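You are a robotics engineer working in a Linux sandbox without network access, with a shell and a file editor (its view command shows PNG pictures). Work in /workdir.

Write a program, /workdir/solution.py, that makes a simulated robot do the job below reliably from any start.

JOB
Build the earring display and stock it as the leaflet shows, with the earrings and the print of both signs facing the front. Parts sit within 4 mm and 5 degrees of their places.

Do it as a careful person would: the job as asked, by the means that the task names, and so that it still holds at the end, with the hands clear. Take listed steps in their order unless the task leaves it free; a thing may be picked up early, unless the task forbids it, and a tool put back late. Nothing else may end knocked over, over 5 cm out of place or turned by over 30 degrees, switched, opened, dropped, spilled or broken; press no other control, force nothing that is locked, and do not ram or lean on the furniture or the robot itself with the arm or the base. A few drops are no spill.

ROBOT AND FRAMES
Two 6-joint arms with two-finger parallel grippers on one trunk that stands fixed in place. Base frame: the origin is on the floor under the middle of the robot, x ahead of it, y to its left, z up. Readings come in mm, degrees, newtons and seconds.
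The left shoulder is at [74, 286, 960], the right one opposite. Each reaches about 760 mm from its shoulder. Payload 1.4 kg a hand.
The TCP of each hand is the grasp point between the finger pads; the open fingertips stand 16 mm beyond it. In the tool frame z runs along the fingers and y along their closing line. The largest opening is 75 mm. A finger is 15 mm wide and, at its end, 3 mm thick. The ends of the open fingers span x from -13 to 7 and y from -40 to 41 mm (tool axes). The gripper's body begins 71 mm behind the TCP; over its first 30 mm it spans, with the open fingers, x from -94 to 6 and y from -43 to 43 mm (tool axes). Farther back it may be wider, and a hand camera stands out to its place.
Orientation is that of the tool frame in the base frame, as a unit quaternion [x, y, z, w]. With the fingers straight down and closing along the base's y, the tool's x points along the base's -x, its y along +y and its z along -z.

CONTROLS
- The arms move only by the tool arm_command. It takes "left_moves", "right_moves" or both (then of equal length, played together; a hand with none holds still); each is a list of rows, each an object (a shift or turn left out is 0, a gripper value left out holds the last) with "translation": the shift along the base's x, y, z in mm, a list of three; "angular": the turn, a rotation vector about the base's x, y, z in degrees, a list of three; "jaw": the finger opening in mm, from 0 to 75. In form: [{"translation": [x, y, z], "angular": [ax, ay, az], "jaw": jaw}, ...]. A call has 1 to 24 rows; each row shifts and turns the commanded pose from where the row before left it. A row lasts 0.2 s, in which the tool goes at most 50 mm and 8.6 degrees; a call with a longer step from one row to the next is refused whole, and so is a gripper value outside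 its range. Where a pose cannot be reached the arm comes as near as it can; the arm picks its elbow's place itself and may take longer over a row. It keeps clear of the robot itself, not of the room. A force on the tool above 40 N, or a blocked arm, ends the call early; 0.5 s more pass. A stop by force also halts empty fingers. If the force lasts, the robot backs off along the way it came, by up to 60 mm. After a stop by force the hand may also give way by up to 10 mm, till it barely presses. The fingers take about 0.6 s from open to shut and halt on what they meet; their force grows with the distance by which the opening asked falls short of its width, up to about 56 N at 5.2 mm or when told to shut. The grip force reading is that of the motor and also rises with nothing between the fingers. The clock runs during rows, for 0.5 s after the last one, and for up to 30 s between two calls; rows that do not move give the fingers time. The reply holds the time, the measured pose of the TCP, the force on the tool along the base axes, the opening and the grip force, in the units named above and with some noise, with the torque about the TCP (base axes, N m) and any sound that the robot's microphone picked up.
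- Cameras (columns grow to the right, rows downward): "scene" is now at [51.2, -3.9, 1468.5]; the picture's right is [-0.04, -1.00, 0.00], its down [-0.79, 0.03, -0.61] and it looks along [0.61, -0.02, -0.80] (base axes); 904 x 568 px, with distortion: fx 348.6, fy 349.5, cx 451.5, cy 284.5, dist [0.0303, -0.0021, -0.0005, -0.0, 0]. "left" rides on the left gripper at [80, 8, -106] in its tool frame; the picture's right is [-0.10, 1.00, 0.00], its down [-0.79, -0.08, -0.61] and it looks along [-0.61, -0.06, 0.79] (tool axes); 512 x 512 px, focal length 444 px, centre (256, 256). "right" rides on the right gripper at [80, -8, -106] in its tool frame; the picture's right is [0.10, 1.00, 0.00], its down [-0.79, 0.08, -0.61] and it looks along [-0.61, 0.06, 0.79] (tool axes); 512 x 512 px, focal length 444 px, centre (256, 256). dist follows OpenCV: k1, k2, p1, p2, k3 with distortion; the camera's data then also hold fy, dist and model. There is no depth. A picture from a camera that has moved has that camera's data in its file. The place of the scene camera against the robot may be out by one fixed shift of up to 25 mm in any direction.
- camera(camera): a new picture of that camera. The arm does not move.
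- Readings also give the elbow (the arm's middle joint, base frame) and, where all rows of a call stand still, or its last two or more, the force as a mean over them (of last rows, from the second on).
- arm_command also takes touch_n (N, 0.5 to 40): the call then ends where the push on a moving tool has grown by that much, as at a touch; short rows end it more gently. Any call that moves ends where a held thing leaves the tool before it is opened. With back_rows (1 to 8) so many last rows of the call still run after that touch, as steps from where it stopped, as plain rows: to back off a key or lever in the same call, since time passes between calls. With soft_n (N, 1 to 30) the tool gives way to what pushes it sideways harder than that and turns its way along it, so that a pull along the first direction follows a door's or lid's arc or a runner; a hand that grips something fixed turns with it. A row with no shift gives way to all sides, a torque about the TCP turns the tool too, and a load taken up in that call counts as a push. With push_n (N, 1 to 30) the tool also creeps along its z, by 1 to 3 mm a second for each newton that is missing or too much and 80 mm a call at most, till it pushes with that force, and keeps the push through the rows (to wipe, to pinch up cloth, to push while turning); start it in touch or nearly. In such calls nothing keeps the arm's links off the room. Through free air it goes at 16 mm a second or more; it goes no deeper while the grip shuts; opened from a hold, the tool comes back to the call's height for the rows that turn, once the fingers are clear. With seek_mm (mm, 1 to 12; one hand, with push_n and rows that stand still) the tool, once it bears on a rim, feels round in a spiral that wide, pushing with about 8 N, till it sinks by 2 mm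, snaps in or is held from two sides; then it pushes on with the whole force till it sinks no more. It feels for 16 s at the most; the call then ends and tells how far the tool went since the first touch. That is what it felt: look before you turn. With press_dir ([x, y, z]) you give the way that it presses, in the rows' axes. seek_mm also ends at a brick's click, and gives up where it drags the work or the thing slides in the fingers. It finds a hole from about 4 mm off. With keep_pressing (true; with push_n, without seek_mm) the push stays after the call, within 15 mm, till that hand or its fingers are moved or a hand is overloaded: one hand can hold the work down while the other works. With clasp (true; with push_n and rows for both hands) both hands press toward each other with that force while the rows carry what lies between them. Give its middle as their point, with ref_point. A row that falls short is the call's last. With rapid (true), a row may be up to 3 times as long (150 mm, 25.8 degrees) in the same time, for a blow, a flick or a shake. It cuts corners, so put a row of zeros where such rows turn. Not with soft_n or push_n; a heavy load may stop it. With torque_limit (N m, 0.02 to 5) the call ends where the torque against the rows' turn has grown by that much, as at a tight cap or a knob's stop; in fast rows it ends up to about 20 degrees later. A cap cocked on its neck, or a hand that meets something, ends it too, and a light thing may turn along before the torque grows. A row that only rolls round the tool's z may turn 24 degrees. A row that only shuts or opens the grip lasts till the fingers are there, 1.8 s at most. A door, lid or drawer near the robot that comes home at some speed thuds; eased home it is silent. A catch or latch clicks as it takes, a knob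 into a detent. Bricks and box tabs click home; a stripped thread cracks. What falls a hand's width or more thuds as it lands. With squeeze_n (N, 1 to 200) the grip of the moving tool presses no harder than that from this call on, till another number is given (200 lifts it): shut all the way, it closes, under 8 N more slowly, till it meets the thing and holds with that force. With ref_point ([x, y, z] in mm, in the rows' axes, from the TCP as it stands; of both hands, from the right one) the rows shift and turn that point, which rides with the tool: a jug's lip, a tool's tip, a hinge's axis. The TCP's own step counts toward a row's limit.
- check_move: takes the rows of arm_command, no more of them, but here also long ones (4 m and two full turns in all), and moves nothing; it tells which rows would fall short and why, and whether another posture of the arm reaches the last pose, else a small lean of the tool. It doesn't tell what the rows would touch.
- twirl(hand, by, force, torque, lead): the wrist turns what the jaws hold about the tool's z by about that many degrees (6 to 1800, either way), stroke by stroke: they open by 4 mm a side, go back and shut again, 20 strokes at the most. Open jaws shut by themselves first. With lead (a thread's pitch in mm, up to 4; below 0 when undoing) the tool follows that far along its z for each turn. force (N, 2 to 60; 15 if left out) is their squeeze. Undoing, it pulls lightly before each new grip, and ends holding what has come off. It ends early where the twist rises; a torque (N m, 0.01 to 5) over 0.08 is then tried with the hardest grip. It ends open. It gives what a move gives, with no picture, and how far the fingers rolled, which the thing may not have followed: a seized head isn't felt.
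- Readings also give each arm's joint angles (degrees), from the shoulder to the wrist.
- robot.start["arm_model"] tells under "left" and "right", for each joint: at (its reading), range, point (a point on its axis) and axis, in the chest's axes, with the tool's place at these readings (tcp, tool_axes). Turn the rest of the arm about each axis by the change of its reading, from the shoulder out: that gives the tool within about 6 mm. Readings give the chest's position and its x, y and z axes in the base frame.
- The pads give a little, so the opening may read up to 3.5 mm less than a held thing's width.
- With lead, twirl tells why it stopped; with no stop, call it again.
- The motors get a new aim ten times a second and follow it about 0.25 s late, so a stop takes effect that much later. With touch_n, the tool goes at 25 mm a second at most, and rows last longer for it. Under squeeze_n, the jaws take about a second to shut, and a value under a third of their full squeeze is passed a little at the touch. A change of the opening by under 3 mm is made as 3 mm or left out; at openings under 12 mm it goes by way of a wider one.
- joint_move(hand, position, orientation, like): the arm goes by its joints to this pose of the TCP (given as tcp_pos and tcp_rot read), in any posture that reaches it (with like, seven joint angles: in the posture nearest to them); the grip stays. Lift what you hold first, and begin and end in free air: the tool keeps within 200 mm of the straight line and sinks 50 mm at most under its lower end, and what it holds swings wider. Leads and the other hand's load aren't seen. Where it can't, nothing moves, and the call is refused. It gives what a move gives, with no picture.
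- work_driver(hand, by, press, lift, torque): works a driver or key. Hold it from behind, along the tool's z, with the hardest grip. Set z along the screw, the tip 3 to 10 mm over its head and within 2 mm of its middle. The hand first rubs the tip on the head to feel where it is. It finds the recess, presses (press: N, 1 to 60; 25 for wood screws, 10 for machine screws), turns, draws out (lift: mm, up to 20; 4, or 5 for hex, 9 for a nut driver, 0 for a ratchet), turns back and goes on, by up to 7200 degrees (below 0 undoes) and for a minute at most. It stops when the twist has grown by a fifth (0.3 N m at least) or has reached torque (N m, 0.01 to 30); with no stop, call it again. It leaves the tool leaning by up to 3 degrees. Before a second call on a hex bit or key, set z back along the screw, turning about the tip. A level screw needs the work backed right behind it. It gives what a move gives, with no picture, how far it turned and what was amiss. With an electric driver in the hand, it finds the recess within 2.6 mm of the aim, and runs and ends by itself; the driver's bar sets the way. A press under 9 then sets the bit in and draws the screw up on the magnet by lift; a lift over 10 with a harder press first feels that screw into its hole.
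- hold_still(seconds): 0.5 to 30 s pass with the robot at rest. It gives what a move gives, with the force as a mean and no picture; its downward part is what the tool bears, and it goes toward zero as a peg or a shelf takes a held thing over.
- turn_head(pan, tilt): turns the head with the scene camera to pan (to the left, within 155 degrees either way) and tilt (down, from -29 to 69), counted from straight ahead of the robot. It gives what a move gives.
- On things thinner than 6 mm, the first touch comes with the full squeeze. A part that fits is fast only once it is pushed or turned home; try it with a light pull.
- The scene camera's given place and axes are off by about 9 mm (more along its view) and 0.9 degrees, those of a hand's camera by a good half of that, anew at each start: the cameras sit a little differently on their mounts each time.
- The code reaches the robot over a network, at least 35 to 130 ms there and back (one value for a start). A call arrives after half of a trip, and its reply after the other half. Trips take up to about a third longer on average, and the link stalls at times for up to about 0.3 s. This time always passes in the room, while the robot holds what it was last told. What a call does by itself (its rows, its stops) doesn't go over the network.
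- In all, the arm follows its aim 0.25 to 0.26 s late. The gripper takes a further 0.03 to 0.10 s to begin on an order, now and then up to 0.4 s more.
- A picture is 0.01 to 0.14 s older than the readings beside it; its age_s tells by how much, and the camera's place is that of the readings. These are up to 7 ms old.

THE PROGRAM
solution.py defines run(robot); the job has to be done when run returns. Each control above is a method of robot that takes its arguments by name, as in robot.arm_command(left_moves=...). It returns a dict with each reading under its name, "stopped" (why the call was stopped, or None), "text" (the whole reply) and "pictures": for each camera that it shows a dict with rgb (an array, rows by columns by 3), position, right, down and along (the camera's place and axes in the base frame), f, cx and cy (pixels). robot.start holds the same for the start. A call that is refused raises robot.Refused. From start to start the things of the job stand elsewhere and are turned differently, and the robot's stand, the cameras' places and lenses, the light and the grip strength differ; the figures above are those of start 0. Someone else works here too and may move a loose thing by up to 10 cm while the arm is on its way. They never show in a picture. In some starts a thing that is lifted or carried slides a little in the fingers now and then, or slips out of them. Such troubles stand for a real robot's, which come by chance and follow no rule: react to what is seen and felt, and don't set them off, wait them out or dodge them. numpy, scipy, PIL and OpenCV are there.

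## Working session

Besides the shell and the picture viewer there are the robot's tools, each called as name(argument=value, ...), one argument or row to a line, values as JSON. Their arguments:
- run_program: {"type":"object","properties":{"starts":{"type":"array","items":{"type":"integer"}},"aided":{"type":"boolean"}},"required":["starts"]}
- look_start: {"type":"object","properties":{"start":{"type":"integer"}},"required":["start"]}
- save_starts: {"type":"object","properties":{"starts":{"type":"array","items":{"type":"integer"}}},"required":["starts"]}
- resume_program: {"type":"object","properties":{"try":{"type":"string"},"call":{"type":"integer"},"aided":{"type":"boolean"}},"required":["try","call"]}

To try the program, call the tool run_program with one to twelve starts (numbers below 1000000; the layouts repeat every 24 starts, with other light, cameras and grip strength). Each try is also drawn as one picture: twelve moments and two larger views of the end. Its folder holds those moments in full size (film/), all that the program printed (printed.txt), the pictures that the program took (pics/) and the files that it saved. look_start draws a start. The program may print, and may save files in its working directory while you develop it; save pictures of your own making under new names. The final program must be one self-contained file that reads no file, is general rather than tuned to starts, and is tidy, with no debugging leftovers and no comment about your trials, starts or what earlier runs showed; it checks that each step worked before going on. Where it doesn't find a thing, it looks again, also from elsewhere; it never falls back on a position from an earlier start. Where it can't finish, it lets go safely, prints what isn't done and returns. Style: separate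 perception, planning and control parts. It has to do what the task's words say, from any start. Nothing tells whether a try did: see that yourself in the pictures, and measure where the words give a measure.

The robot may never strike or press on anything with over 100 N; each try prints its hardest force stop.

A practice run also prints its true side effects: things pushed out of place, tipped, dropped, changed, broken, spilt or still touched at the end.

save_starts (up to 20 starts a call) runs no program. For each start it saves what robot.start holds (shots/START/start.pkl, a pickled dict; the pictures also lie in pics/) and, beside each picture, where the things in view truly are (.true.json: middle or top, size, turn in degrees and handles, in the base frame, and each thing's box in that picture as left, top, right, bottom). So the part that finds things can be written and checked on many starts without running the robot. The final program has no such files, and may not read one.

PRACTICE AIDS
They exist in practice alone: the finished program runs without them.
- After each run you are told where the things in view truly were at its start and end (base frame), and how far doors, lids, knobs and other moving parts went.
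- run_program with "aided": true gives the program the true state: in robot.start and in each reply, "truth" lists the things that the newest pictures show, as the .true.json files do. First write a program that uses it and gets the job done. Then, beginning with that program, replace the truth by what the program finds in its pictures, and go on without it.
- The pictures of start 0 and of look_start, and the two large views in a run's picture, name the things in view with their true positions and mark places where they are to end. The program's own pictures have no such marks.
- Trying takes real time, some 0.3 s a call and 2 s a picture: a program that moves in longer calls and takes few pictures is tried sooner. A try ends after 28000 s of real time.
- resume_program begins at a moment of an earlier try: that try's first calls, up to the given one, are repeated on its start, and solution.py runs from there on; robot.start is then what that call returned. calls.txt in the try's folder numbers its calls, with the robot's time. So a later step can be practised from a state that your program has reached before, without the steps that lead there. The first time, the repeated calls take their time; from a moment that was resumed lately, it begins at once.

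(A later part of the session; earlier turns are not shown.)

```bash
cd /workdir/dev; cat src/f_workplace* src/g_control*
```

```text
# ======================================================================================
# Planning: bringing the work within reach
# ======================================================================================
# The base, and the signs at the back of the card rest, may come beyond the reach of an upright hand.

FACING = -90.
GYRATION = 130.
STRIDE = np.array([1, 1, GYRATION * RAD])
SIGN_REACH = 480.
PULL_LEAD = 50.
RIM_FROM, RIM_TO, RIM_BITE = SIDE_X + 3.5, 115., 8.


def overhang(bench, name, spots):
    return bench.beyond_front(carry(flat(spots), shape_of(name).footprint())).max(-1)


def nearer_hand(belief, name):
    return min(HANDS, key=lambda hand: length(belief.world(name)[:3, 3] - ROOT[hand]))


def handle_of_rest(belief):
    """The card by which the card rest is drawn near: the one nearest to its middle."""
    cards = [name for name in CARDS if belief.parent[name] == 'card rest']
    return min(cards, key=lambda name: length(belief.local[name][:2, 3]), default=None)


def drawn_spots(belief):
    return np.array([spot_of(belief.world('card rest') @ shift(y=-pull)) for pull in range(0, 166, 15)])


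def choose_drawn_spot(belief, bench, seat):
    """How far to draw the card rest toward the robot for a part at its back to go into its seat."""
    spots = drawn_spots(belief)
    cost = np.arange(len(spots)) / 8 + ((overhang(bench, 'card rest', spots) - 45).clip(0) / 22) ** 2
    cost += (20 - apart('card rest', spots, 'base', belief.spot('base'))).clip(0) ** 2 / 8
    cost += [min(seat.best_grip(belief.moved('card rest', spot), bench.fence)[0], 40 + off)
             for spot, off in zip(spots, length(spots - likely_drawn_spot(belief)) / 10)]
    return spots[cost.argmin()]


def likely_drawn_spot(belief):
    spots, root = drawn_spots(belief), ROOT[nearer_hand(belief, 'card rest')]
    headers = (flat(spots) @ belief.local['header'])[:, :2, 3]
    return spots[np.abs(length(headers - root[:2]) - SIGN_REACH).argmin()]


def choose_workplace(belief, bench, seats):
    """The spot for the base at which every seat is well within the reach of the hand that fetches its part."""
    near = likely_drawn_spot(belief)
    spots = grid(np.arange(355, 481, 15), np.arange(-160, 161, 15), FACING + np.arange(-12, 13, 3))
    gaps = np.min([apart('base', spots, 'card rest', belief.spot('card rest')), apart('base', spots, 'card rest', near),
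                   apart('base', spots, 'side rest', belief.spot('side rest')) - 25], axis=0)
    over = overhang(bench, 'base', spots)
    able = (gaps > 18) & (gaps < 130) & (over < 65)
    if not able.any():
        raise Setback('the table has no room for the base within reach')
    spots, cost = spots[able], ((over + 8).clip(0) / 16)[able] ** 1.5 + ((30 - gaps).clip(0) / 6)[able] ** 2
    plan, stocker = belief.moved('base', spots[cost.argmin()]), nearer_hand(belief, 'card rest')
    for seat in seats:
        if seat.name == handle_of_rest(belief):
            plan = plan.moved('card rest', near)
        hand = stocker if plan.parent[seat.name] == 'card rest' else OTHER[stocker]
        cost = cost + seat_costs(plan, bench.fence, hand, seat, spots)
        plan.put(seat.name, seat.parent, inverse(plan.world(seat.parent)) @ seat.placed(plan), np.zeros(6))
    return spots[cost.argmin()]


def seat_costs(belief, fence, hand, seat, spots):
    """How awkward it is for a hand to fill a seat, for each of many spots of the base."""
    def space_of(name):
        return Space(belief, hand, fence, ignore={seat.name, *belief.things()} - set(belief.family(name)) | {seat.name}, alone=True)

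    grips, costs = grips_for(seat.kind)
    if seat.kind != 'shelf':
        costs = awkwardness(space_of(seat.name), thickness_of(seat.name), fetching(belief, seat.name, grips), costs / 3)
    display, best = space_of('base'), np.full(len(spots), 9. if seat.kind in ('shelf', 'card') else 60.)
    for seat.end in (-1, 1):
        stages = delivering(seat.goals(belief), grips)
        room = np.min([display.room(*hand_cloud(tools, thickness_of(seat.name) + play)) for tools, play in stages], axis=0)
        able = np.flatnonzero(np.isfinite(costs) & (room > 4))
        tools = inverse(belief.world('base')) @ np.array([tools[able] for tools, _ in stages])
        slack = display.reach(belief.on_table(spots)[:, None, None] @ tools).min(1)
        best = np.minimum(best, (costs[able] + 40 / (slack - 1).clip(2) + (3 - slack).clip(0)).min(1, initial=99))
    return best


def slide_path(belief, bench, goal):
    """Spots that take the base to its goal, clear of the rests and of as many shelves as may be, turning near the robot."""
    start = belief.spot('base')
    others = [name for name in belief.things() if belief.parent[name] == 'table' and name != 'base']
    swing = wrap(goal[2] - start[2])
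    best = None
    for swing in [swing] + [swing - 360 * np.sign(swing)] * int(abs(swing) > 150):
        end = np.r_[goal[:2], start[2] + swing]
        vias, scatter = np.linspace(start, end, 4)[1:3], np.array([50, 50, 10 + abs(swing) / 3])
        for _ in range(6):
            trials = vias + np.r_[np.zeros((1, 2, 3)), RANDOM.normal(0, 1, (120, 2, 3)) * scatter]
            keys = [np.tile(start, (len(trials), 1)), trials[:, 0], trials[:, 1], np.tile(end, (len(trials), 1))]
            paths = np.concatenate([np.linspace(a, b, 12, axis=1)[:, 1:] for a, b in zip(keys, keys[1:])], 1)
            steps = np.diff(paths, axis=1, prepend=keys[0][:, None]) * STRIDE
            bother = 1 + ((overhang(bench, 'base', paths) - 30).clip(0) / 15) ** 2
            cost = (np.abs(steps[..., 2]) * (paths[..., 0] - 490).clip(0) / 40).sum(1)
            for name in others:
                room = apart('base', paths, name, belief.spot(name))
                if kind_of(name) == 'shelf':
                    cost += 12 * (15 - room.min(1)).clip(0, 20)
                else:
                    bother += ((20 - room).clip(0) / 6) ** 2
            cost += (length(steps) * bother).sum(1)
            vias, scatter = trials[cost.argmin()], scatter * .6
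        if best is None or cost.min() < best[0]:
            best = cost.min(), [start, *vias, end]
    return path_through(*best[1])


def path_through(*spots):
    keys = np.array(spots) * STRIDE
    return np.vstack([keys[0]] + [dots(a, b, 8)[1:] for a, b in zip(keys, keys[1:])]) / STRIDE


def stride(spot, goals):
    """The slide from a spot to others, with the turn told as the way that a thing's rim goes."""
    way = goals - spot
    way[..., 2] = wrap(way[..., 2])
    return way * STRIDE


def in_the_way(belief, name, spots, path):
    """How much nearer than it should a shelf lies to the base's path, and to its goal."""
    along = np.min([apart(name, spots, 'base', spot) for spot in path[::-3]], axis=0)
    return np.maximum(10 - along, 22 - apart(name, spots, 'base', path[-1]))


def parking_spots(belief, bench, name, path):
    """Spots on the bare table where a shelf is out of the base's way and easy to pick up again, the best first."""
    spots = grid(np.arange(300, 621, 10), np.arange(-500, 560, 15), FACING + np.array([0, -15, 15, -30, 30, 70, 90, 110]))
    room = bench.room(carry(flat(spots), shape_of(name).footprint(25))).min(-1)
    spots, room = spots[room > 0], room[room > 0]
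    room = np.minimum(room + 12, 12 - in_the_way(belief, name, spots, path))
    for other in belief.things():
        if belief.parent[other] == 'table' and other not in (name, 'base'):
            room = np.minimum(room, apart(name, spots, other, belief.spot(other)) - 6)
    turned = np.abs(wrap(spots[:, 2] - belief.spot(name)[2], 180))
    reach = np.min([((length(spots[:, :2] - ROOT[hand][:2]) - 400).clip(0) / 60) ** 2
                    + 2 * (hand == nearer_hand(belief, 'card rest')) for hand in HANDS], axis=0)
    spots = spots[room > 12][(30 / room.clip(1, 30) + turned / 60 + reach)[room > 12].argsort()]
    return spots[np.unique(np.geomspace(1, len(spots), 40).astype(int)) - 1] if len(spots) else spots


def rim_grips():
    """Tool poses, in the base's axes, with one finger in a long slot and the other one outside."""
    grips = np.array([pinch(np.array([way * (RIM_FROM + RIM_TO) / 2, SIDE_Y + along, 20 - RIM_BITE]), tilt, X, flip)
                      for way in (-1, 1) for along in (-52, -26, 0, 26, 52) for tilt in range(-45, 46, 9) for flip in (1, -1)])
    points, radii = hand_cloud(grips, RIM_TO - RIM_FROM)
    sunk = (points[..., 2] - radii < 23) & (np.abs(points[..., 0]) - radii < RIM_TO - 5)
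    in_slot = (np.abs(points[..., 1] - SIDE_Y) < 66) & (np.abs(points[..., 0]) - radii > RIM_FROM - 6.2)
    return grips[(in_slot | ~sunk).all(1) & ((points[..., 2] - radii).min(1) > 8)]


def pushers():
    """Tool poses, in the card rest's axes, with the back of a finger at the middle of its front face."""
    point = np.array([0, -SHAPES['card rest'].size[1] / 2 - 4.5, 7])
    return np.array([pinch(point, tilt, Y, flip) for tilt in range(-24, 25, 8) for flip in (1, -1)])


def choose_hold(belief, fence, name, holds, opening, path):
    """The hand and hold that can take a thing farthest along its path, and how many spots far."""
    choices = []
    for hand in HANDS:
        space = Space(belief, hand, fence, ignore=[name], alone=True)
        # The motors' aim runs ahead of a hand that pulls, and it too has to keep clear of the robot.
        space.solids.append((ROBOT_BODY, shift(x=-PULL_LEAD * (path[-1, 0] < path[0, 0]))))
        tools = belief.on_table(path)[:, None] @ holds
        postures = joints_for(hand, tools)
        slack = np.minimum.accumulate(np.minimum(space.slack(postures), space.reach(shift(z=35) @ tools)), axis=0)
        counts = (slack > 12).sum(0)
        comfort = np.minimum(slack[counts - 1, np.arange(len(holds))], 25) / 8
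        for k in np.argsort(-counts - comfort)[:60]:
            if counts[k] > 1:
                free = np.minimum.accumulate(space.clearance(postures[:counts[k]:2, k], opening)) > 7
                count = min(counts[k], 2 * free.sum())
                choices.append((count + comfort[k], hand, holds[k], count))
    choices = [choice for choice in choices if choice[3] > 1]
    if not choices:
        raise Setback(f'no hold on the {name} is in reach')
    return max(choices, key=lambda choice: choice[0])[1:]
# ======================================================================================
# Control: the arms
# ======================================================================================

JOINT_STIFFNESS = np.array([80, 80, 80, 20, 10, 10.]) * 1000 * RAD
FRICTION_LEAD = np.array([.3, .75, .55, .45, .3, .35])
WEIGHT_LEAD = np.array([0, -.25, .1, .05, 0, 0])


def friction_scale(hand, q):
    """The shoulder's friction grows with the weight that it bears."""
    return np.array([1, .33 + 1.55 * max(sag(hand, q)[1], .1), 1, 1, 1, 1])


class Arm:
    """One soft arm.  Each joint trails its aim by a dead band, which is learnt and led."""

    def __init__(self, rig, hand):
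        self.rig, self.hand, self.belief = rig, hand, rig.belief
        self.command, self.sure = rig.tool_reading[hand], True
        self.lead = {way: WEIGHT_LEAD + way * FRICTION_LEAD for way in (1, -1)}
        self.way, self.turning_point = np.zeros(6), self.belief.read[hand]
        self.jaw = WIDE_OPEN

    @property
    def joints(self):
        return self.belief.true_joints(self.hand)

    @property
    def frame(self):
        """The tool's pose by the joint model alone; goals for the tool are given in these terms."""
        return tool_pose(self.hand, self.joints)

    @property
    def opening(self):
        return self.belief.opening[self.hand]

    def posture_for(self, tool):
        return joints_for(self.hand, tool @ inverse(self.belief.local[self.hand]))

    def aims(self, postures, lead):
        """Motor aims that bring the joints through these true postures."""
        middle, half = (self.lead[1] + self.lead[-1]) / 2, (self.lead[1] - self.lead[-1]) / 2
        aims = []
        for wanted in self.belief.as_read(self.hand, np.array(postures)):
            turned = np.abs(wanted - self.turning_point) > .08
            self.way = np.where(turned, np.sign(wanted - self.turning_point), self.way)
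            self.turning_point = np.where(turned, wanted - .07 * self.way, self.turning_point)
            aims.append(wanted + (middle + self.way * lead * (half + BACKLASH)) * friction_scale(self.hand, wanted))
        return np.array(aims)

    def rows(self, aims):
        rows = []
        for target in tool_pose(self.hand, np.clip(aims, JOINT_LOW - (1, 1, 7, 1, 1, 1), JOINT_HIGH + 1)):
            way = target[:3, 3] - self.command[:3, 3]
            angle = Rotation.from_matrix(target[:3, :3] @ self.command[:3, :3].T).as_rotvec(degrees=True)
            parts = int(max(length(way) / 49, length(angle) / 8.5)) + 1
            rows += [{'translation': (way / parts).tolist(), 'angular': (angle / parts).tolist()}] * parts
            self.command = target
        return rows

    def move(self, postures, free=True):
        before = self.belief.read[self.hand]
        self.rig.run({self.hand: self.rows(self.aims(postures, 1))})
        if free and self.sure:
            self.learn_lead(before)
        elif free:
            q = self.belief.read[self.hand]
            lead = np.where(self.way > 0, self.lead[1], self.lead[-1]) * friction_scale(self.hand, q)
            self.command, self.sure = tool_pose(self.hand, q + lead), True

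    def bear(self, tools, loads, point):
        """Moves through tool poses in touch with something, exerting loads (force, torque) at a point of the tool."""
        postures = self.posture_for(np.array(tools))
        points = carry(np.array(tools) @ inverse(self.belief.world(self.hand)), point[None])[:, 0]
        torques = [leverage(self.hand, q, at)[:, :len(load)] @ load for q, at, load in zip(postures, points, loads)]
        self.rig.run({self.hand: self.rows(self.aims(postures, 1) + torques / JOINT_STIFFNESS)})
        self.belief.strain(self.hand, points[-1])

    def learn_lead(self, before):
        q = self.belief.read[self.hand]
        trail = (joints_for(self.hand, self.command) - q) / friction_scale(self.hand, q)
        for way in (1, -1):
            surprise = np.clip(trail - self.lead[way], -.8, .8)
            telling = (self.way == way) & ((way * (q - before) > .15) | (way * surprise > 0))
            self.lead[way] = self.lead[way] + .6 * surprise * telling
            self.lead[-way] = self.lead[-way] + .25 * surprise * telling * (way * (q - before) > .15)
        middle = (self.lead[1] + self.lead[-1]) / 2
        half = np.clip((self.lead[1] - self.lead[-1]) / 2, .1, 2 * FRICTION_LEAD)
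        self.lead = {1: middle + half, -1: middle - half}

    def follow(self, path, pace=38.):
        """Goes through the postures of a route, easing into each."""
        postures, q = [], self.joints
        for goal in path:
            places = tool_pose(self.hand, np.linspace(q, goal, 9))
            steps = [gap(a, b) for a, b in zip(places, places[1:])]
            count = int(8 * max(max(length(s[:3]) / pace, length(s[3:]) / (pace / 5.4)) for s in steps)) + 1
            share = np.r_[.4, np.ones(count - 1), .45, .15].cumsum()
            postures += [q + (goal - q) * s for s in share / share[-1]]
            q = goal
        self.move(postures)

    def glide(self, tool, pace=6., **how):
        """Moves the tool in a straight line."""
        here = self.belief.world(self.hand)
        change = gap(here, tool)
        steps = int(max(length(change[:3]) / pace, length(change[3:]) / (pace / 3))) + 1
        self.move(self.posture_for(between(here, tool, steps)), **how)

    def settle(self, tool, point, allowed, tries=6):
        """Closes in on a tool pose until the error at a point is within what is allowed, in that point's axes."""
        for attempt in range(tries + 1):
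            now = self.belief.world(self.hand)
            held = inverse(tool) @ point
            error = gap(now @ held, point) / allowed
            if np.abs(error).max() < 1 or attempt == tries:
                return np.abs(error).max()
            J = transfer(self.belief.local[self.hand] @ held) @ jacobian(self.hand, self.joints) / np.c_[allowed]
            wanted = error - np.clip(error, -.3, .3) * (np.abs(error) < .6)
            step = np.linalg.solve(J.T @ J + np.eye(6) * .6, J.T @ wanted)
            self.turning_point = self.belief.read[self.hand]
            self.move([self.joints + step])

    def swing(self, way):
        """Moves the fingertips a little way, slowly and with the wrist alone.  Its dead band is not led."""
        levers = leverage(self.hand, self.joints, carry(self.frame, TIP * Z))[3:5, :3] @ way * RAD
        step = np.r_[0, 0, 0, levers * (way @ way) / (levers @ levers), 0]
        shares = np.linspace(0, 1, int(length(way) / .6) + 4)[1:]
        self.rig.run({self.hand: self.rows(joints_for(self.hand, self.command) + np.outer(shares, step))})
        self.way, self.turning_point = np.where(step == 0, self.way, np.sign(step)), self.belief.read[self.hand]

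    def relax(self):
        """Takes the motors' pull off whatever the hand touches."""
        self.rig.run({self.hand: self.rows(self.aims([self.joints], 0))})
        self.way, self.turning_point = np.zeros(6), self.belief.read[self.hand]

    def set_jaw(self, jaw, squeeze=200):
        self.jaw = jaw
        self.rig.run({self.hand: [{'jaw': float(jaw)}]}, squeeze_n=squeeze)

    def start_over(self, sure):
        """A stop sets the command to the reading.  After rows that fell short, that is only a first guess."""
        self.command, self.sure = self.rig.tool_reading[self.hand], sure
        self.way, self.turning_point = np.zeros(6), self.belief.read[self.hand]


class Rig:
    """The link to the robot: sends rows, takes in readings and pictures."""

    def __init__(self, robot):
        self.robot, self.belief = robot, Belief()
        self.tool_reading, self.force, self.grip_force = {}, {}, {}
        self.take(robot.start)
        self.arms = {hand: Arm(self, hand) for hand in HANDS}

    def take(self, reply):
        for hand in HANDS:
            angles, sign = reply[f'{hand}_joint angles'], SIGN[hand]
            q = np.array([-sign * angles[0], angles[1], angles[3], angles[4], sign * (angles[5] - 90), -sign * angles[6]])
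            T = pose(reply[f'{hand}_tcp_pos'], Rotation.from_quat(reply[f'{hand}_tcp_rot']).as_matrix())
            # The tool's place is read more finely than the joints.
            q = q + np.linalg.pinv(jacobian(hand, q)[:3], 1e-2) @ gap(tool_pose(hand, q), T)[:3]
            self.belief.set_joints(hand, q)
            self.belief.opening[hand] = reply[f'{hand}_opening']
            self.tool_reading[hand], self.force[hand] = T, np.array(reply[f'{hand}_force'])
            self.grip_force[hand] = reply[f'{hand}_gripper_force']

    def run(self, rows, **options):
        count = max(map(len, rows.values()))
        rows = {hand: some + [{}] * (count - len(some)) for hand, some in rows.items()}
        for first in range(0, count, 24):
            reply = self.robot.arm_command(**{f'{hand}_moves': some[first:first + 24] for hand, some in rows.items()},
                                           **options)
            self.take(reply)
            if reply['stopped'] or 'out of reach' in reply['text']:
                for hand in rows:
                    self.arms[hand].start_over(sure=bool(reply['stopped']))
                raise (Blocked if 'blocked' in str(reply['stopped']) else Setback)(reply['stopped'] or 'a pose is out of reach')

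    def park_both(self):
        """Takes the arms from where they start, high over the table, out of the scene camera's view."""
        for hand in HANDS:
            self.arms[hand].follow([PARKED[hand]])

    def scene(self, pan, tilt):
        self.robot.turn_head(pan=pan, tilt=tilt)
        return self.robot.camera(camera='scene')['pictures']['scene']

    def view(self, hand):
        return View(self.belief, hand, self.robot.camera(camera=hand)['pictures'][hand]['rgb'])
```

```bash
cd /workdir/dev; cat src/h_skills*
```

```text
# ======================================================================================
# Control: looking, picking and fitting
# ======================================================================================


class Hands:
    """The two arms at work: one handles a part while the other one's camera watches."""

    def __init__(self, rig):
        self.rig, self.belief, self.arms = rig, rig.belief, rig.arms
        self.fence, self.views, self.filled = None, [], []

    def space(self, hand, **options):
        return Space(self.belief, hand, self.fence, **options)

    def park(self, hand):
        arm = self.arms[hand]
        if travel(arm.joints, PARKED[hand]) > 40:
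            arm.follow(route(self.space(hand), arm.joints, PARKED[hand], arm.opening))

    def go(self, hand, q):
        """Takes an arm to a posture; the other arm makes way if need be."""
        arm = self.arms[hand]
        if self.space(hand).room_to_other_arm(q[None], arm.opening)[0] < 25:
            self.park(OTHER[hand])
        try:
            path = route(self.space(hand), arm.joints, q, arm.opening)
        except Setback:
            self.park(OTHER[hand])
            path = route(self.space(hand), arm.joints, q, arm.opening)
        arm.follow(path)

    def look(self, cameras, *subjects, plausible=lambda belief: True):
        """Corrects the belief by a picture from each camera, if they show the subjects about where they are expected."""
        names = list(dict.fromkeys(name for subject in subjects for name in steady_family(self.belief, subject)))
        self.views = views = [self.rig.view(hand) for hand in cameras]
        fit = best_fit(self.belief, views, names, [*cameras, *subjects], plausible)
        good = fit.share() > .35 and all(fit.share(name) > .25 for name in subjects if fit.expected.get(name, 0) > 10)
        self.note(views, fit, subjects, good)
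        if good:
            self.belief.adopt(fit.belief)
        return good

    def note(self, *args):
        pass

    def close_on(self, name, hand, grip):
        """Brings the open jaws round a thing, guided by the hand's camera, and shuts them."""
        arm, belief = self.arms[hand], self.belief
        arm.set_jaw(thickness_of(name) + JAW_PLAY)
        self.go(hand, arm.posture_for(belief.world(name) @ grip @ shift(z=-STAND_OFF)))
        belief.loosen(belief.family(name)[0], lying(2, .8))
        for stand_off in (STAND_OFF - 8, 0):
            if belief.parent[name] in SHELVES:
                self.lean_of(hand, name)
            if not self.look([hand], name):
                raise Setback(f'the {name} is not where it was')
            tool = belief.world(name) @ grip @ shift(z=-stand_off)
            arm.glide(tool)
            arm.settle(tool, tool @ shift(z=8), np.array([1.5, 1.2, 1.2, 1, 1, 1]), 3)
        self.look([hand], name)
        arm.set_jaw(0)
        self.say('closed', arm.opening, self.rig.grip_force[hand], gap(grip, belief.relative(hand, name)))

    def pick(self, name, hand, grip, lift=LIFT):
        arm, belief = self.arms[hand], self.belief
        self.close_on(name, hand, grip)
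        self.take_in_hand(name, hand)
        arm.relax()
        if lift:
            arm.glide(shift(z=lift) @ belief.world(hand), 5, free=False)
        if not self.look([hand], name):
            raise Setback(f'the {name} is not in the hand')
        self.say('held', arm.opening, gap(grip, belief.relative(hand, name)))

    def take_in_hand(self, name, hand):
        """The closing pads have centred the thing and turned it parallel to themselves."""
        belief = self.belief
        across = X if kind_of(name) == 'side' else Y
        local = belief.relative(name, hand)
        normal = local[:3, :3] @ across
        local = turn(np.cross(normal, Y) * np.sign(normal[1]), 1 / RAD) @ local
        local = shift(y=-local[1, 3]) @ local
        belief.put(name, hand, local, np.zeros(6))
        belief.loosen(name, np.r_[1.2 - 1.05 * across, .2 + across], inverse(local)[:3, 3])

    def watch(self, hand, seat, tools):
        """Brings the other hand's camera to where it tells most about the part over its seat."""
        watcher, postures = self.arms[OTHER[hand]], self.arms[hand].posture_for(np.array(tools))
        names = [seat.name] + steady_family(self.belief, 'base')
        if watcher.jaw != WIDE_OPEN:
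            watcher.set_jaw(WIDE_OPEN)
        later = self.belief.copy()
        later.set_joints(hand, later.as_read(hand, postures[-1]))
        later.strain(hand, later.world(seat.name)[:3, 3])
        unsettle_display(later, self.filled, 1.5)
        later = foresee(later, hand, postures[-1], names)[0]
        space = Space(later, watcher.hand, self.fence)
        for q in postures[:-1]:
            space.avoid_other_arm(q)
        for q in ranked_views(space, seat.frame(later)[:3, 3] + Z * seat.depth, names, seat.concern)[:4]:
            try:
                return watcher.follow(route(self.space(watcher.hand), watcher.joints, q, watcher.opening))
            except Setback:
                pass
        raise Setback(f'no view of the place for the {seat.name}')

    def let_go(self, name, hand, parent):
        self.arms[hand].relax()
        self.belief.hand_over(name, parent)
        self.withdraw(hand, thickness_of(name) + JAW_PLAY)

    def withdraw(self, hand, jaw):
        self.arms[hand].set_jaw(jaw)
        self.arms[hand].glide(self.belief.world(hand) @ shift(z=-STAND_OFF), free=False)

    def back_out(self, hand):
        """Lifts a hand clear of whatever it is near; empty jaws open first."""
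        arm, belief = self.arms[hand], self.belief
        if not belief.riders(hand) and arm.jaw == 0:
            arm.set_jaw(arm.opening + JAW_PLAY)
        if self.space(hand, alone=True).clearance(arm.joints[None], arm.opening)[0] < 15:
            arm.glide(shift(z=35) @ belief.world(hand), 4, free=False)

    def lay_down(self, name, hand, spot):
        """Puts the held thing flat on the table."""
        arm, belief = self.arms[hand], self.belief

        def tool(height):
            return shift(z=height) @ belief.on_table(spot) @ inverse(belief.local[name])

        self.go(hand, arm.posture_for(tool(30)))
        arm.glide(tool(8))
        arm.bear([tool(height) for height in (6, 4, 2, 0, 0, 0)], -np.outer((0, 0, 0, 1, 2, 2), Z), belief.world(name)[:3, 3])
        self.let_go(name, hand, 'table')
        belief.put(name, 'table', flat(belief.spot(name)), lying(4, 2))
        self.look([hand], name)

    def visit(self, hand, target, names, concern, belief=None, **distances):
        """Takes a hand's camera to a telling view of things."""
        space = Space(belief or self.belief, hand, self.fence, alone=True)
        for q in ranked_views(space, target, names, concern, **distances)[:4]:
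            try:
                return self.go(hand, q)
            except Setback:
                pass
        raise Setback(f'no view of the {names[0]} is in reach')

    def lean_of(self, hand, card):
        """Takes a picture of a card on the display and tells how it leans."""
        if not self.look([hand], self.belief.parent[card]):
            raise Setback(f'the {self.belief.parent[card]} is not where it was')
        lean = card_lean(self.belief, self.views, card)
        self.say('      lean', card, lean, self.truth(card))
        return lean

    def stand_up(self, card):
        """Pushes a leaning card just past upright with shut fingers, so slowly that it stays there.

        Tells whether the card needed it.
        """
        belief = self.belief
        way = 1 if gap(upright(belief, card), belief.local[card])[3] > -1 else -1
        cost, hand, poke = choose_poke(belief, self.fence, card, way)
        self.say('STAND', card, hand, cost, way, poke[:3, 3], poke[:3, 2])
        if not np.isfinite(cost):
            raise Setback(f'the {card} is out of reach')
        arm = self.arms[hand]

        def place():
            return belief.world(belief.parent[card]) @ upright(belief, card)

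        def pushed():
            points = carry(inverse(place()) @ belief.world(hand), np.vstack(finger_pair(FINGER_POINTS, 0)))
            return (way * points[:, 1])[points[:, 2] < max(SHAPES['card'].size[2] + 2, points[:, 2].min() + 1)].max()

        arm.set_jaw(0, squeeze=15)
        self.go(hand, arm.posture_for(place() @ poke @ shift(z=-STAND_OFF)))
        unsettle_display(belief, self.filled, .5)
        for stand_off in (16, 0):
            lean = self.lean_of(hand, card)
            if lean is not None and way * lean < LEAN_ALLOWED:
                return abs(lean) > LEAN_ALLOWED
            arm.glide(place() @ poke @ shift(z=-stand_off), 4)
        self.lean_of(hand, card)
        arm.settle(place() @ poke, place() @ poke @ shift(z=TIP), np.array([5, 2, 2, 3, 3, 3]), 3)
        missing = -2.5 - pushed()
        for _ in range(7):
            arm.swing(way * missing * place()[:3, 1])
            lean = self.lean_of(hand, card)
            missing = .1 - pushed() if lean is None else min(1.2 - pushed(), .85 * (PAST_UPRIGHT + way * lean))
            self.say('    pushed', float(pushed()), missing, gap(place() @ poke, belief.world(hand)))
            if missing < .45:
                break
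            missing = min(missing, max(1, .6 * missing))
        arm.swing(-10 * way * place()[:3, 1])
        arm.glide(belief.world(hand) @ shift(z=-STAND_OFF), 4)
        self.lean_of(hand, card)
        return True


PAST_UPRIGHT, LEAN_ALLOWED = 2.4, 3.9


def steady_family(belief, name):
    """A thing's family without the other cards on the display, which may lean any way."""
    return [other for other in belief.family(name) if other == name or belief.parent[other] not in SHELVES]


def unsettle_display(belief, filled, sway):
    """Allows for the play of the parts in the filled seats, and for the frame swaying sideways by so many degrees."""
    together = {}
    for name in ['base'] + belief.riders('base'):
        belief.loosen(name, SHIFTINESS[kind_of(name)])
        if kind_of(name) == 'side':
            together[name] = np.r_[0, 0, 0, Y * sway]
            belief.loosen(name, together[name] / 3)
        elif kind_of(name) in ('shelf', 'header'):
            together[name] = np.r_[X * sway * RAD * belief.local[name][2, 3], 0, 0, 0]
    belief.loosen_together(together)
    for seat in filled:
        if seat.kind != 'card':
            seat.stages()[-1].bind(belief)


PRESS = 2.5
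LEAN_LIMIT = .085


class Fitting:
    """Feels a held part into its seat, one end after the other, under the eyes of both hands' cameras."""

    def __init__(self, hands, hand, seat):
        self.hands, self.belief, self.hand, self.arm, self.seat = hands, hands.belief, hand, hands.arms[hand], seat
        self.force = np.zeros(3)

    def tool_for(self, part):
        return self.seat.placed(self.belief, part) @ inverse(self.belief.local[self.seat.name])

    def miss(self, end):
        return self.seat.miss(self.belief, end)

    def caught(self, end):
        return self.seat.caught(self.belief, end)

    def seated(self):
        return max(self.miss(end)[2] for end in (-1, 1)) < 2.5

    def inspect(self, tag='', sway=1.5):
        seat, belief = self.seat, self.belief
        unsettle_display(belief, self.hands.filled, sway if seat.bridges or seat.kind == 'card' else 0)
        belief.allow_slip(seat.name, 1 if self.force.any() else .2)
        seen = self.hands.look(HANDS, seat.name, *seat.holders, plausible=seat.possible)
        self.hands.say('   ', tag, self.miss(seat.end), self.miss(-seat.end), gap(np.eye(4), seat.part(belief))[3:], 'lean', np.array(
            [gap(np.eye(4), belief.local[n])[4] for n in belief.riders('base') if kind_of(n) == 'side']))
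        if not seen:
            raise Setback(f'the {seat.name} is not seen over its place')

    def steer(self, tag, end, *stages):
        """Takes the part through stages of (rows, pose, force at one end), all in the seat's axes, and looks."""
        seat, belief = self.seat, self.belief
        part, parts, forces = seat.part(belief), [], []
        for rows, next_part, next_force in stages:
            parts += list(between(part, next_part, rows))
            forces += list(np.linspace(self.force, next_force, rows + 1)[1:])
            part, self.force = next_part, next_force
        point = carry(belief.world(seat.name) @ seat.axes, seat.tip(end))
        self.arm.bear([self.tool_for(part) for part in parts], forces @ seat.frame(belief)[:3, :3].T, point)
        self.inspect(tag)

    def run(self):
        seat, hands = self.seat, self.hands
        if not seat.holds(self.belief):
            hands.go(self.hand, self.arm.posture_for(self.tool_for(seat.approach(25))))
        hands.watch(self.hand, seat, [self.tool_for(part) for part in (seat.approach(25), np.eye(4), seat.approach(0))])
        self.belief.allow_slip(seat.name, 3)
        self.inspect('high', .3)
        for self.seat in seat.stages():
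            self.enter()
        if seat.bridges:
            self.straighten()
        hands.let_go(seat.name, self.hand, seat.parent)
        self.verify()
        hands.filled.append(seat)

    def enter(self):
        seat = self.seat
        first, second = seat.end, -seat.end
        for attempt in range(4):
            if not self.caught(first):
                self.catch(first, lambda place: seat.slanted(first, place, place[1], place[2] + seat.rise, seat.roll))
            if seat.bridges and not self.caught(second):
                self.catch(second, lambda place: seat.slanted(second, place, 0, seat.depth / 2 - 1, seat.roll))
            elif not self.caught(second):
                self.level()
            if seat.holds(self.belief) and not self.seated():
                self.press_home(3 + attempt)
            if self.seated():
                return
        raise Setback(f'the {seat.name} does not go home')

    def verify(self):
        """Looks at the part once the hand has let go of it."""
        seat, belief, hands = self.seat, self.belief, self.hands
        for _ in range(2):
            belief.loosen(seat.name, [.5, .5, 1, 1, 1, .3])
            unsettle_display(belief, hands.filled, 1.5)
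            if seat.kind == 'card' and hands.look(HANDS, seat.parent) and card_lean(belief, hands.views, seat.name) is not None:
                return hands.say('    DONE', hands.truth(seat.name))
            seen = hands.look(HANDS, seat.name, plausible=seat.possible)
            hands.say('    DONE', self.miss(seat.end), self.miss(-seat.end), gap(np.eye(4), seat.part(belief))[3:], frame_lean(belief), hands.truth(seat.name))
            if seen and max(self.miss(end)[2] for end in (-1, 1)) < 3.5 and (seat.kind != 'header' or abs(frame_lean(belief)) < 1.1):
                return
        raise Setback(f'the {seat.name} does not sit right')

    def catch(self, end, pose_at):
        """Sets one end down by its place and sweeps it across until it drops in."""
        seat, feels = self.seat, self.seat.feels
        sway = min(LEAN_LIMIT * (seat.ends[0][1][2] + seat.depth), 11) * X * feels
        for attempt in range(5):
            def at(place, height):
                return pose_at(seat.home(self.belief, end) + place + Z * (seat.depth + height))

            landing = seat.landing(seat.end)
            if attempt:
                self.arm.glide(self.tool_for(at(self.miss(end) * (1, 1, 0), seat.hover)), 3, free=False)
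            self.force = 0 * Z
            self.arm.glide(self.tool_for(at(landing, seat.hover)), 4, free=end == seat.end)
            self.inspect('hover')
            self.steer('land', end, (3, at(landing, 0), 0 * Z), (3, at(landing, -1), -PRESS * Z))
            for effort in (2, 3, 3.5):
                miss = self.miss(end)
                if self.caught(end) or np.abs(miss * feels).max() > 6:
                    break
                way, goal = -np.sign(miss) * feels, miss * (1 - feels) * X * (not seat.bridges)
                self.steer('sweep', end, (7, at(goal + way * (1 + sway), -1), effort * way / length(way) - PRESS * Z),
                           (4, at(goal, -1), -PRESS * Z))
            if self.caught(end):
                return
        raise Setback(f'the {seat.name} does not catch')

    def level(self):
        """With one corner in the slot: sinks it, slides it to the slot's end and lowers the other corner."""
        seat, end = self.seat, self.seat.end

        def at(x, z, share):
            return seat.slanted(end, np.array([x * end, 0, z]), 0, z + share * max(seat.rise, seat.depth + 4))

        self.steer('sink', end, (3, at(-6, 3, .9), Y - Z), (3, at(-5, 1, 1), -Y - Z), (2, at(-4, 1, 1), -Z))
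        along, height = 2.5 * end * X, self.miss(end)[2].clip(0, 3) + 1.5
        self.steer('level', end, (4, at(1.5, height, 1), along), (3, at(1.5, height, .75), along),
                   (3, at(1.5, 1, .5), along - Z + .7 * Y), (3, at(1, 0, .2), .7 * along - Z - .7 * Y), (2, at(0, 0, 0), -2 * Z))

    def press_home(self, force):
        """With both ends caught: lowers the part level, shaking it a little."""
        height = self.seat.part(self.belief)[2, 3]
        self.steer('press', 0, (3, shift(z=height * .8), 0 * Z), (3, shift(z=height * .3), X + Y - force / 2 * Z),
                   (3, shift(), -X - Y - force * Z), (2, shift(), -force * Z))

    def straighten(self):
        """Brings the display's frame upright by the part in the hand."""
        seat = self.seat
        for _ in range(4):
            off = frame_lean(self.belief) * RAD * (seat.frame(self.belief)[2, 3] - self.belief.world('base')[2, 3])
            if abs(frame_lean(self.belief)) < (.7 if seat.kind == 'header' else 1.2) or abs(off) < 2 and seat.kind == 'shelf':
                return
            self.steer('upright', 0, (4, shift(x=-off) @ seat.part(self.belief), 0 * Z))


def frame_lean(belief):
    return np.mean([gap(np.eye(4), belief.local[name])[4] for name in SIDES if belief.parent[name] == 'base'])
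```

```bash
cd /workdir/dev; cat src/i_sliding* src/j_job*; cat rec.py dv.py build.py
```

```text
# ======================================================================================
# Control: sliding the base and the card rest over the table
# ======================================================================================

RIM_JAW = 31.
CHUNK = 5
FRICTION = {'base': 16., 'card rest': 6.}


class Hauling:
    """Slides a thing that a hand has hold of, piece by piece, leading the arm by the friction that it learns."""

    def __init__(self, hands, hand, name):
        self.hands, self.belief, self.hand, self.arm, self.name = hands, hands.belief, hand, hands.arms[hand], name
        self.friction = FRICTION[name]
        self.hold = self.belief.relative(hand, name)

    def along(self, path, allowed=4.5):
        belief, name = self.belief, self.name
        passed = 0
        for _ in range(len(path) // CHUNK + 8):
            off = length(stride(belief.spot(name), path[passed:passed + 2 * CHUNK]))
            passed += off.argmin()
            if off.min() > 35:
                break
            if passed == len(path) - 1 and off[-1] < allowed:
                return
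            self.slide_to(path[min(passed + CHUNK, len(path) - 1)])
        if length(stride(belief.spot(name), path[-1])) > 2.5 * allowed:
            raise Setback(f'the {name} does not follow the hand')

    def slide_to(self, goal):
        belief, name, hand = self.belief, self.name, self.hand
        start = belief.spot(name)
        way = stride(start, goal)
        heading = way / length(way)
        shares = np.r_[0, 0, np.linspace(0, 1, int(length(way) / 5) + 2)[1:], 1, 1]
        efforts = np.r_[.5, np.ones(len(shares) - 2), 0]
        load = self.friction * np.r_[heading[:2], 0, 0, 0, GYRATION * heading[2]]
        with contextlib.suppress(Blocked):
            self.arm.bear(belief.on_table(start + np.outer(shares, way / STRIDE)) @ self.hold, np.outer(efforts, load),
                          belief.world(name)[:3, 3])
        self.arm.relax()
        belief.local[name] = flat(spot_of(belief.world(hand) @ inverse(self.hold)))
        belief.loosen(name, lying(3, 2))
        seen = self.hands.look([hand], name)
        slip = carry(belief.relative(hand, name), TIP * Z) - carry(self.hold, TIP * Z)
        lag = stride(belief.spot(name), goal)
        self.hands.say('   slide', way, 'lag', lag, 'F', float(self.friction), 'slip', slip, self.arm.opening)
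        if not seen or length(slip) > 15 or slip[2] > 6:
            raise Setback(f'the {name} has slipped from the hand')
        self.hold = shift(*slip[:2]) @ self.hold
        self.friction = np.clip(self.friction + .25 * lag @ heading, 3, 21)


class Sliding:
    """Brings the base and the card rest to where the arms can work at them."""

    def __init__(self, hands):
        self.hands, self.belief = hands, hands.belief

    def move_base(self, path):
        hands, belief = self.hands, self.belief
        while len(path) > 3:
            hand, grip, count = choose_hold(belief, hands.fence, 'base', rim_grips(), 40, path)
            hands.say('RIM', hand, count, len(path), grip[:3, 3], grip[:3, 2])
            hands.park(OTHER[hand])
            self.pinch_rim(hand, grip)
            try:
                Hauling(hands, hand, 'base').along(path[:count])
            finally:
                hands.withdraw(hand, RIM_JAW)
            path = path[count - 1:]

    def pinch_rim(self, hand, grip):
        """Sinks one finger into a long slot of the base and shuts the jaws on the rim beside it."""
        hands, belief, arm = self.hands, self.belief, self.hands.arms[hand]

        def tool(height):
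            return shift(z=height) @ belief.world('base') @ grip

        arm.set_jaw(RIM_JAW)
        hands.go(hand, arm.posture_for(tool(40)))
        belief.loosen('base', lying(2, .8))
        for _ in range(4):
            for height in (22, RIM_BITE + 4):
                if not hands.look([hand], 'base'):
                    raise Setback('the base is not where it was')
                arm.glide(tool(height))
            arm.settle(tool(height), tool(height) @ shift(z=TIP), np.array([2, .7, 1.5, 1.5, 1.5, 1]), 4)
            arm.glide(tool(-1), 3, free=False)
            hands.look([hand], 'base')
            hands.say('   rim', gap(grip, belief.relative(hand, 'base')))
            if belief.relative(hand, 'base')[2, 3] < grip[2, 3] + 3:
                arm.set_jaw(0)
                if abs(arm.opening - (RIM_TO - RIM_FROM)) < 3:
                    return
                arm.set_jaw(RIM_JAW)
            arm.glide(tool(22), free=False)
        raise Setback('the finger does not find the slot of the base')

    def draw_rest(self, goal):
        """Draws the card rest near by one of its cards."""
        hands, belief = self.hands, self.belief
        card = handle_of_rest(belief)
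        cost, hand, grip = choose_grip(belief, hands.fence, card, [belief.on_table(goal) @ belief.local[card]])
        hands.say('DRAW', card, hand, cost, grip[:3, 3], grip[:3, 2])
        if not np.isfinite(cost):
            raise Setback('no grip on the card rest is in reach')
        hands.park(OTHER[hand])
        hands.close_on(card, hand, grip)
        try:
            Hauling(hands, hand, 'card rest').along(path_through(belief.spot('card rest'), goal), 8)
        finally:
            hands.withdraw(hand, thickness_of(card) + JAW_PLAY)

    def push_rest(self, goal):
        """Pushes the card rest back by its front face."""
        hands, belief = self.hands, self.belief
        path = path_through(belief.spot('card rest'), goal)
        hand, hold, count = choose_hold(belief, hands.fence, 'card rest', pushers(), 0, path)
        hands.say('PUSH', hand, count, len(path), hold[:3, 3], hold[:3, 2])
        arm = hands.arms[hand]
        arm.set_jaw(0, squeeze=15)
        hands.go(hand, arm.posture_for(belief.world('card rest') @ shift(0, -12, 30) @ hold))
        belief.loosen('card rest', lying(2, .8))
        for place in ((0, -10, 0), (0, 0, 0)):
            if not hands.look([hand], 'card rest'):
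                raise Setback('the card rest is not where it was')
            arm.glide(belief.world('card rest') @ pose(place) @ hold, free=any(place))
        try:
            Hauling(hands, hand, 'card rest').along(path[:count], 12)
        finally:
            arm.glide(shift(z=30) @ belief.world(hand) @ shift(z=-15), free=False)
# ======================================================================================
# The job
# ======================================================================================

HEAD_TURNS = ((0, 54), (-14, 48), (16, 58))
AWKWARD = 12.


class Job:
    """The leaflet's steps in their order.  After a setback the hands draw back and the table is surveyed anew."""

    def __init__(self, robot):
        self.rig = Rig(robot)
        self.belief, self.hands = self.rig.belief, Hands(self.rig)
        self.sliding = Sliding(self.hands)
        self.picture = self.bench = self.rest_home = None
        self.seats, self.drawn = [], False

    def run(self):
        self.rig.park_both()
        self.survey()
        for hand in HANDS:
            self.attempt(self.calibrate, hand)
        self.mark_out()
        self.rest_home = self.belief.spot('card rest')
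        colours = self.picture.card_colours()
        self.attempt(self.place_base, seats_in_order(self.belief, colours))
        self.seats = seats_in_order(self.belief, colours)
        for seat in self.seats:
            self.attempt(self.install, seat)
        self.attempt(self.return_rest)
        self.attempt(self.tidy_cards, tries=2)

    def attempt(self, step, *subjects, tries=4):
        for left in reversed(range(tries)):
            try:
                return step(*subjects)
            except Setback as setback:
                print(f'Setback: {setback}.')
                if not left:
                    raise
                self.recover()

    def recover(self):
        for hand in HANDS:
            self.hands.back_out(hand)
        for hand in HANDS:
            self.hands.park(hand)
        self.survey()

    def survey(self):
        for pan, tilt in HEAD_TURNS:
            self.picture = Survey(self.belief, self.rig.scene(pan, tilt))
            missing = self.picture.locate()
            if not missing:
                return self.bench or self.mark_out()
        raise Setback(f'not found: {", ".join(missing)}')

    def mark_out(self):
        self.bench = self.picture.bench()
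        self.hands.fence = self.bench.fence

    def calibrate(self, hand):
        """Learns where a hand's camera sits from its fingers, and the arm's errors from the things on the table."""
        hands, belief, arm = self.hands, self.belief, self.rig.arms[hand]
        hands.visit(hand, belief.world('base')[:3, 3], ['base'], lambda later: later.sensitivity(hand, 'base'), near=300)
        for jaw in (25, 50, WIDE_OPEN):
            arm.set_jaw(jaw)
            view = self.rig.view(hand)
            belief.adopt(Fit(belief, lambda guess: dots_of_fingers(guess, view)).belief)
        if not hands.look([hand], *LOOSE_THINGS):
            raise Setback(f'the {hand} camera does not find the base')
        hands.say('calibrated', hand, belief.offset[hand], gap(MOUNT[hand], belief.local[hand + ' camera']))
        hands.park(hand)

    def place_base(self, seats):
        """Step 1: the base comes to where both arms reach all its seats, facing the front."""
        belief = self.belief
        for hand in HANDS:
            for name in belief.riders(hand):
                self.hands.lay_down(name, hand, self.parking[name])
        path = slide_path(belief, self.bench, choose_workplace(belief, self.bench, seats))
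        self.hands.say('WORKPLACE', path[0], path[-1], len(path))
        for name in SHELVES:
            if in_the_way(belief, name, belief.spot(name), path) > 0:
                self.set_aside(name, path)
        self.sliding.move_base(path)

    def set_aside(self, name, path, suits=lambda belief: True):
        """Lays a shelf down elsewhere."""
        hands, belief = self.hands, self.belief
        for spot in parking_spots(belief, self.bench, name, path):
            for spot in (spot, spot + (0, 0, 180)):
                cost, hand, grip = choose_grip(belief, hands.fence, name, [belief.on_table(spot)])
                if np.isfinite(cost) and suits(belief.moved(name, spot)):
                    hands.say('PARK', name, belief.spot(name), spot, hand, cost)
                    self.parking = {name: spot}
                    hands.pick(name, hand, grip)
                    return hands.lay_down(name, hand, spot)
        raise Setback(f'no place to put the {name} aside')

    def grip_cost(self, belief, seat):
        """The cost of the best grip for a seat; a shelf is taken to lie whichever way round suits better."""
        cost = seat.best_grip(belief, self.bench.fence)[0]
        if seat.kind == 'shelf':
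            belief.swap_ends(seat.name)
            other = seat.best_grip(belief, self.bench.fence)[0]
            if other < cost:
                return other
            belief.swap_ends(seat.name)
        return cost

    def install(self, seat):
        """Fetches a part, unless it is in a hand already, and puts it in its seat."""
        hands, belief = self.hands, self.belief
        if belief.parent[seat.name] not in HANDS:
            self.bring_within_reach(seat)
            cost, hand, grip = seat.best_grip(belief, hands.fence)
            if not np.isfinite(cost):
                raise Setback(f'no grip on the {seat.name} is in reach')
            hands.say('INSTALL', seat.name, hand, cost, seat.end, grip[:3, 3], grip[:3, 2])
            hands.pick(seat.name, hand, grip, 0 if seat.holds(belief) else LIFT)
        Fitting(hands, belief.parent[seat.name], seat).run()

    def bring_within_reach(self, seat):
        """Where no one grip suits both a part's place and its seat, the part is moved on the way."""
        belief = self.belief
        awkward = self.grip_cost(belief, seat) > AWKWARD
        if belief.parent[seat.name] == 'card rest' and not self.drawn and (awkward or seat.name == handle_of_rest(belief)):
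            spot = choose_drawn_spot(belief, self.bench, self.seats[-1])
            if length(stride(belief.spot('card rest'), spot)) > 10:
                self.sliding.draw_rest(spot)
            self.drawn, awkward = True, self.grip_cost(belief, seat) > AWKWARD
        if awkward and seat.kind == 'shelf':
            self.set_aside(seat.name, belief.spot('base')[None], lambda later: self.grip_cost(later, seat) < AWKWARD)
            self.grip_cost(belief, seat)
        elif awkward and seat.kind == 'card' and seat is not self.seats[-4] and belief.parent[seat.name] == 'card rest':
            self.hands.say('STAGE')
            self.install(slot_seat(seat.name, self.seats[-4].parent, CARD_X, 0, 11))

    def return_rest(self):
        while (back := carry(inverse(flat(self.belief.spot('card rest'))), np.r_[self.rest_home[:2], 0])[1]) > 20:
            self.sliding.push_rest(spot_of(self.belief.world('card rest') @ shift(y=back)))

    def leaning_cards(self):
        """Looks over the cards on the display and names those that do not clearly stand upright."""
        hands, belief, leans = self.hands, self.belief, dict.fromkeys(CARDS)
        for hand in HANDS:
            unclear = [card for card in CARDS if leans[card] is None]
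            if unclear:
                unsettle_display(belief, hands.filled, .5)
                later = belief.copy()
                for card in unclear:
                    later.loosen(card, (0, 0, 0, 4, 0, 0))
                hands.visit(hand, np.mean([belief.world(card)[:3, 3] for card in unclear], axis=0) + 30 * Z,
                            steady_family(belief, 'base') + unclear,
                            lambda guess: np.array([guess.sensitivity(card, guess.parent[card])[3] for card in unclear]),
                            belief=later, near=200)
                if hands.look([hand], 'base'):
                    leans.update({card: card_lean(belief, hands.views, card) for card in unclear})
        hands.say('LEANS', [lean and round(float(lean), 1) for lean in leans.values()], [hands.truth(card)[-2:] for card in CARDS])
        return [card for card in CARDS if leans[card] is None or abs(leans[card]) > LEAN_ALLOWED]

    def tidy_cards(self):
        """The cards have play in their slots, and any touch on the display may tip them; so they are stood up last."""
        for _ in range(7):
            cards = sorted(self.leaning_cards(), key=lambda card: -self.belief.world(card)[2, 3])
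            if not any([self.hands.stand_up(card) for card in cards]):
                return
        raise Setback('some cards keep leaning')


def run(robot):
    job = Job(robot)
    try:
        job.run()
    except Setback as setback:
        print(f'The display is not finished: {setback}.')
    job.recover()
import base64,zlib
class Recorder:
    def __init__(s,robot,n=0): s.r=robot; s.start=robot.start; s.Refused=robot.Refused; s.log=[]; s.n=n; s.truth=robot.start.get('truth'); s.t=robot.start.get('time',0)
    def __getattr__(s,name):
        def call(**kw):
            r=getattr(s.r,name)(**kw); s.n+=1; s.t=r.get('time',s.t)
            if r.get('truth') is not None: s.truth=r['truth']
            for c,p in r.get('pictures',{}).items(): cv2.imwrite('raw%04d_%s.png'%(s.n,c),np.ascontiguousarray(p['rgb'][:,:,::-1]))
            s.log.append((s.n,name,kw,{k:({c:{a:b for a,b in p.items() if a!='rgb'} for c,p in v.items()} if k=='pictures' else v) for k,v in r.items()})); return r
        return call
    def save(s): pickle.dump(s.log,open('log.pkl','wb'))
def true_of(rob,kind): return [(t['centre'],t['yaw'],t['tilt']) for k,t in truth_list(rob.truth) if k==kind]
def fmt(a): return ' '.join(('%.2f'%x if isinstance(x,float) else np.array2string(x,precision=1,separator=',').replace(' ','') if isinstance(x,np.ndarray) else str(x)) for x in a)
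_LOG=open('say.txt','w'); _print=print
def _log(*a): _print(*a,file=_LOG,flush=True)
def print(*a): _log(*a); _print(*a)
def _say(self,*a): _log(self.rig.robot.n,fmt(a))
def _note(self,views,fit,subjects,good):
    n=self.rig.robot.n; t='%.2f s%.1f %s %s'%(fit.share(),fit.surprise,' '.join('%s=%.2f/%d'%(k,fit.share(k),fit.expected.get(k,0)) for k in subjects),'' if good else 'BAD')
    (not good) and _log(n,'  look',t); cv2.imwrite('fit%04d.jpg'%n,np.hstack([draw_fit(v,[fit],1.5,'%d %s %s'%(n,v.camera,t)) for v in views])[:,:,::-1]); pickle.dump(dict(self.belief.__dict__,cov=self.belief.cov.astype(np.float32)),open('b%04d.pkl'%n,'wb')); pickle.dump((subjects,list(fit.expected),fit.share(),len(views)),open('n%04d.pkl'%n,'wb'))
Hands.say=_say; Hands.note=_note
def _truth(self,name):
    rob=self.rig.robot; c=[t for k,t in truth_list(rob.truth or []) if k==kind_of(name)]
    if not c: return '-'
    p=carry(self.belief.world(name),shape_of(name).middle); t=min(c,key=lambda t:length(p-t['centre']))
    return 'T%s/%d/%d'%(str([int(v) for v in t['centre']]).replace(' ',''),t['yaw'],t['tilt']) if length(p-t['centre'])<30 else '-'
Hands.truth=_truth
def _snote(self,name,best,spots): _log('   search',name,'%.2f'%best.share() if best else None,best.belief.spot(name).round() if best else '')
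Survey.note=_snote
_run=run
def run(robot):
    robot=Recorder(robot)
    try: _run(robot)
    finally: robot.save(); _log('end t=%.0f'%robot.t)
# development helpers (not part of the program)
import pickle,sys,time,os
np.set_printoptions(precision=2,suppress=True,linewidth=200)
TRUE_NAME={'display base':'base','stepped side':'side','display shelf':'shelf','header sign':'header','price sign':'price','card rest':'card rest','slotted rest':'side rest'}
def truth_list(T):
    T=T['things'] if isinstance(T,dict) else T
    return [('card' if 'earring card' in t['name'] else TRUE_NAME[t['name']],t) for t in T if 'earring card' in t['name'] or t['name'] in TRUE_NAME]
def from_truth(belief,T,noise=0,spread=(5,1.5)):
    L=truth_list(T); P=lambda t:flat((*t['centre'][:2],t['yaw'])); of=lambda k:[t for a,t in L if a==k]
    nz=lambda:nudge(RANDOM.normal(0,1,6)*[1,1,0,0,0,.2]*noise)
    for t in of('base'): belief.put('base','table',P(t)@nz(),lying(*spread))
    for i,t in enumerate(of('shelf')): belief.put('shelf %d'%(i+1),'table',P(t)@nz(),lying(*spread))
    s=of('side')
    if len(s)==2: belief.put('side rest','table',flat((*np.mean([t['centre'][:2] for t in s],0),s[0]['yaw']))@nz(),lying(*spread))
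    for t in of('header'):
        c=of('card'); belief.put('card rest','table',flat((*np.mean([k['centre'][:2] for k in c],0),t['yaw']))@shift(0,70.5)@nz(),lying(*spread))
    for n,r,l in SUPPLY:
        if r in belief.parent: belief.put(n,r,l,[.3,.6,.1,.1,.6,.2] if kind_of(n)=='side' else [.6,.3,.1,1.5,.1,.4])
def draw_fit(view,fits,k=1.5,text=''):
    im=cv2.resize(view.image.clip(0,255).astype(np.uint8),None,fx=k,fy=k,interpolation=cv2.INTER_CUBIC)
    m=cv2.resize(view.mask.astype(np.uint8),im.shape[1::-1]); cv2.drawContours(im,cv2.findContours(m,cv2.RETR_LIST,cv2.CHAIN_APPROX_SIMPLE)[0],-1,(80,80,255),1)
    for f in fits:
        if not hasattr(f,'spots'): continue
        for u,t in zip(f.spots.pixels[f.spots.camera==view.camera],f.trust[f.spots.camera==view.camera]): cv2.circle(im,tuple(((u+.5)*k-.5).round().astype(int)),1,(0,255,0) if t>.3 else (255,0,0),-1 if k>1.9 else 0)
    if view.camera!='scene': im=im[::-1,::-1].copy()
    for i,t in enumerate(text.split('\n')): cv2.putText(im,t,(4,14+14*i),0,.45,(255,255,0),1)
    return im
def save_sheet(ims,cols,out='/tmp/s.png'):
    h=max(i.shape[0] for i in ims); w=max(i.shape[1] for i in ims); ims=[np.pad(i,((0,h-i.shape[0]),(0,w-i.shape[1]),(0,0))) for i in ims]; ims+=[ims[0]*0]*(-len(ims)%cols)
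    cv2.imwrite(out,np.vstack([np.hstack(ims[i:i+cols]) for i in range(0,len(ims),cols)])[:,:,::-1])
import sys,glob,os,base64,zlib
d=os.path.dirname(os.path.abspath(__file__))
s='\n\n'.join(open(f).read() for f in sorted(glob.glob(d+'/src/*.py')))
open(d+'/lib.py','w').write(s+'\n\n'+open(d+'/dv.py').read())
def part(f): return 'RESUME=%r\n'%base64.b64encode(zlib.compress(open(f,'rb').read())) if f.endswith('.pkl') else open(d+'/'+f).read()
if len(sys.argv)>1: open(d+'/../solution.py','w').write('\n\n'.join([s]+[part(f) for f in sys.argv[1:] if f!='final']))
```

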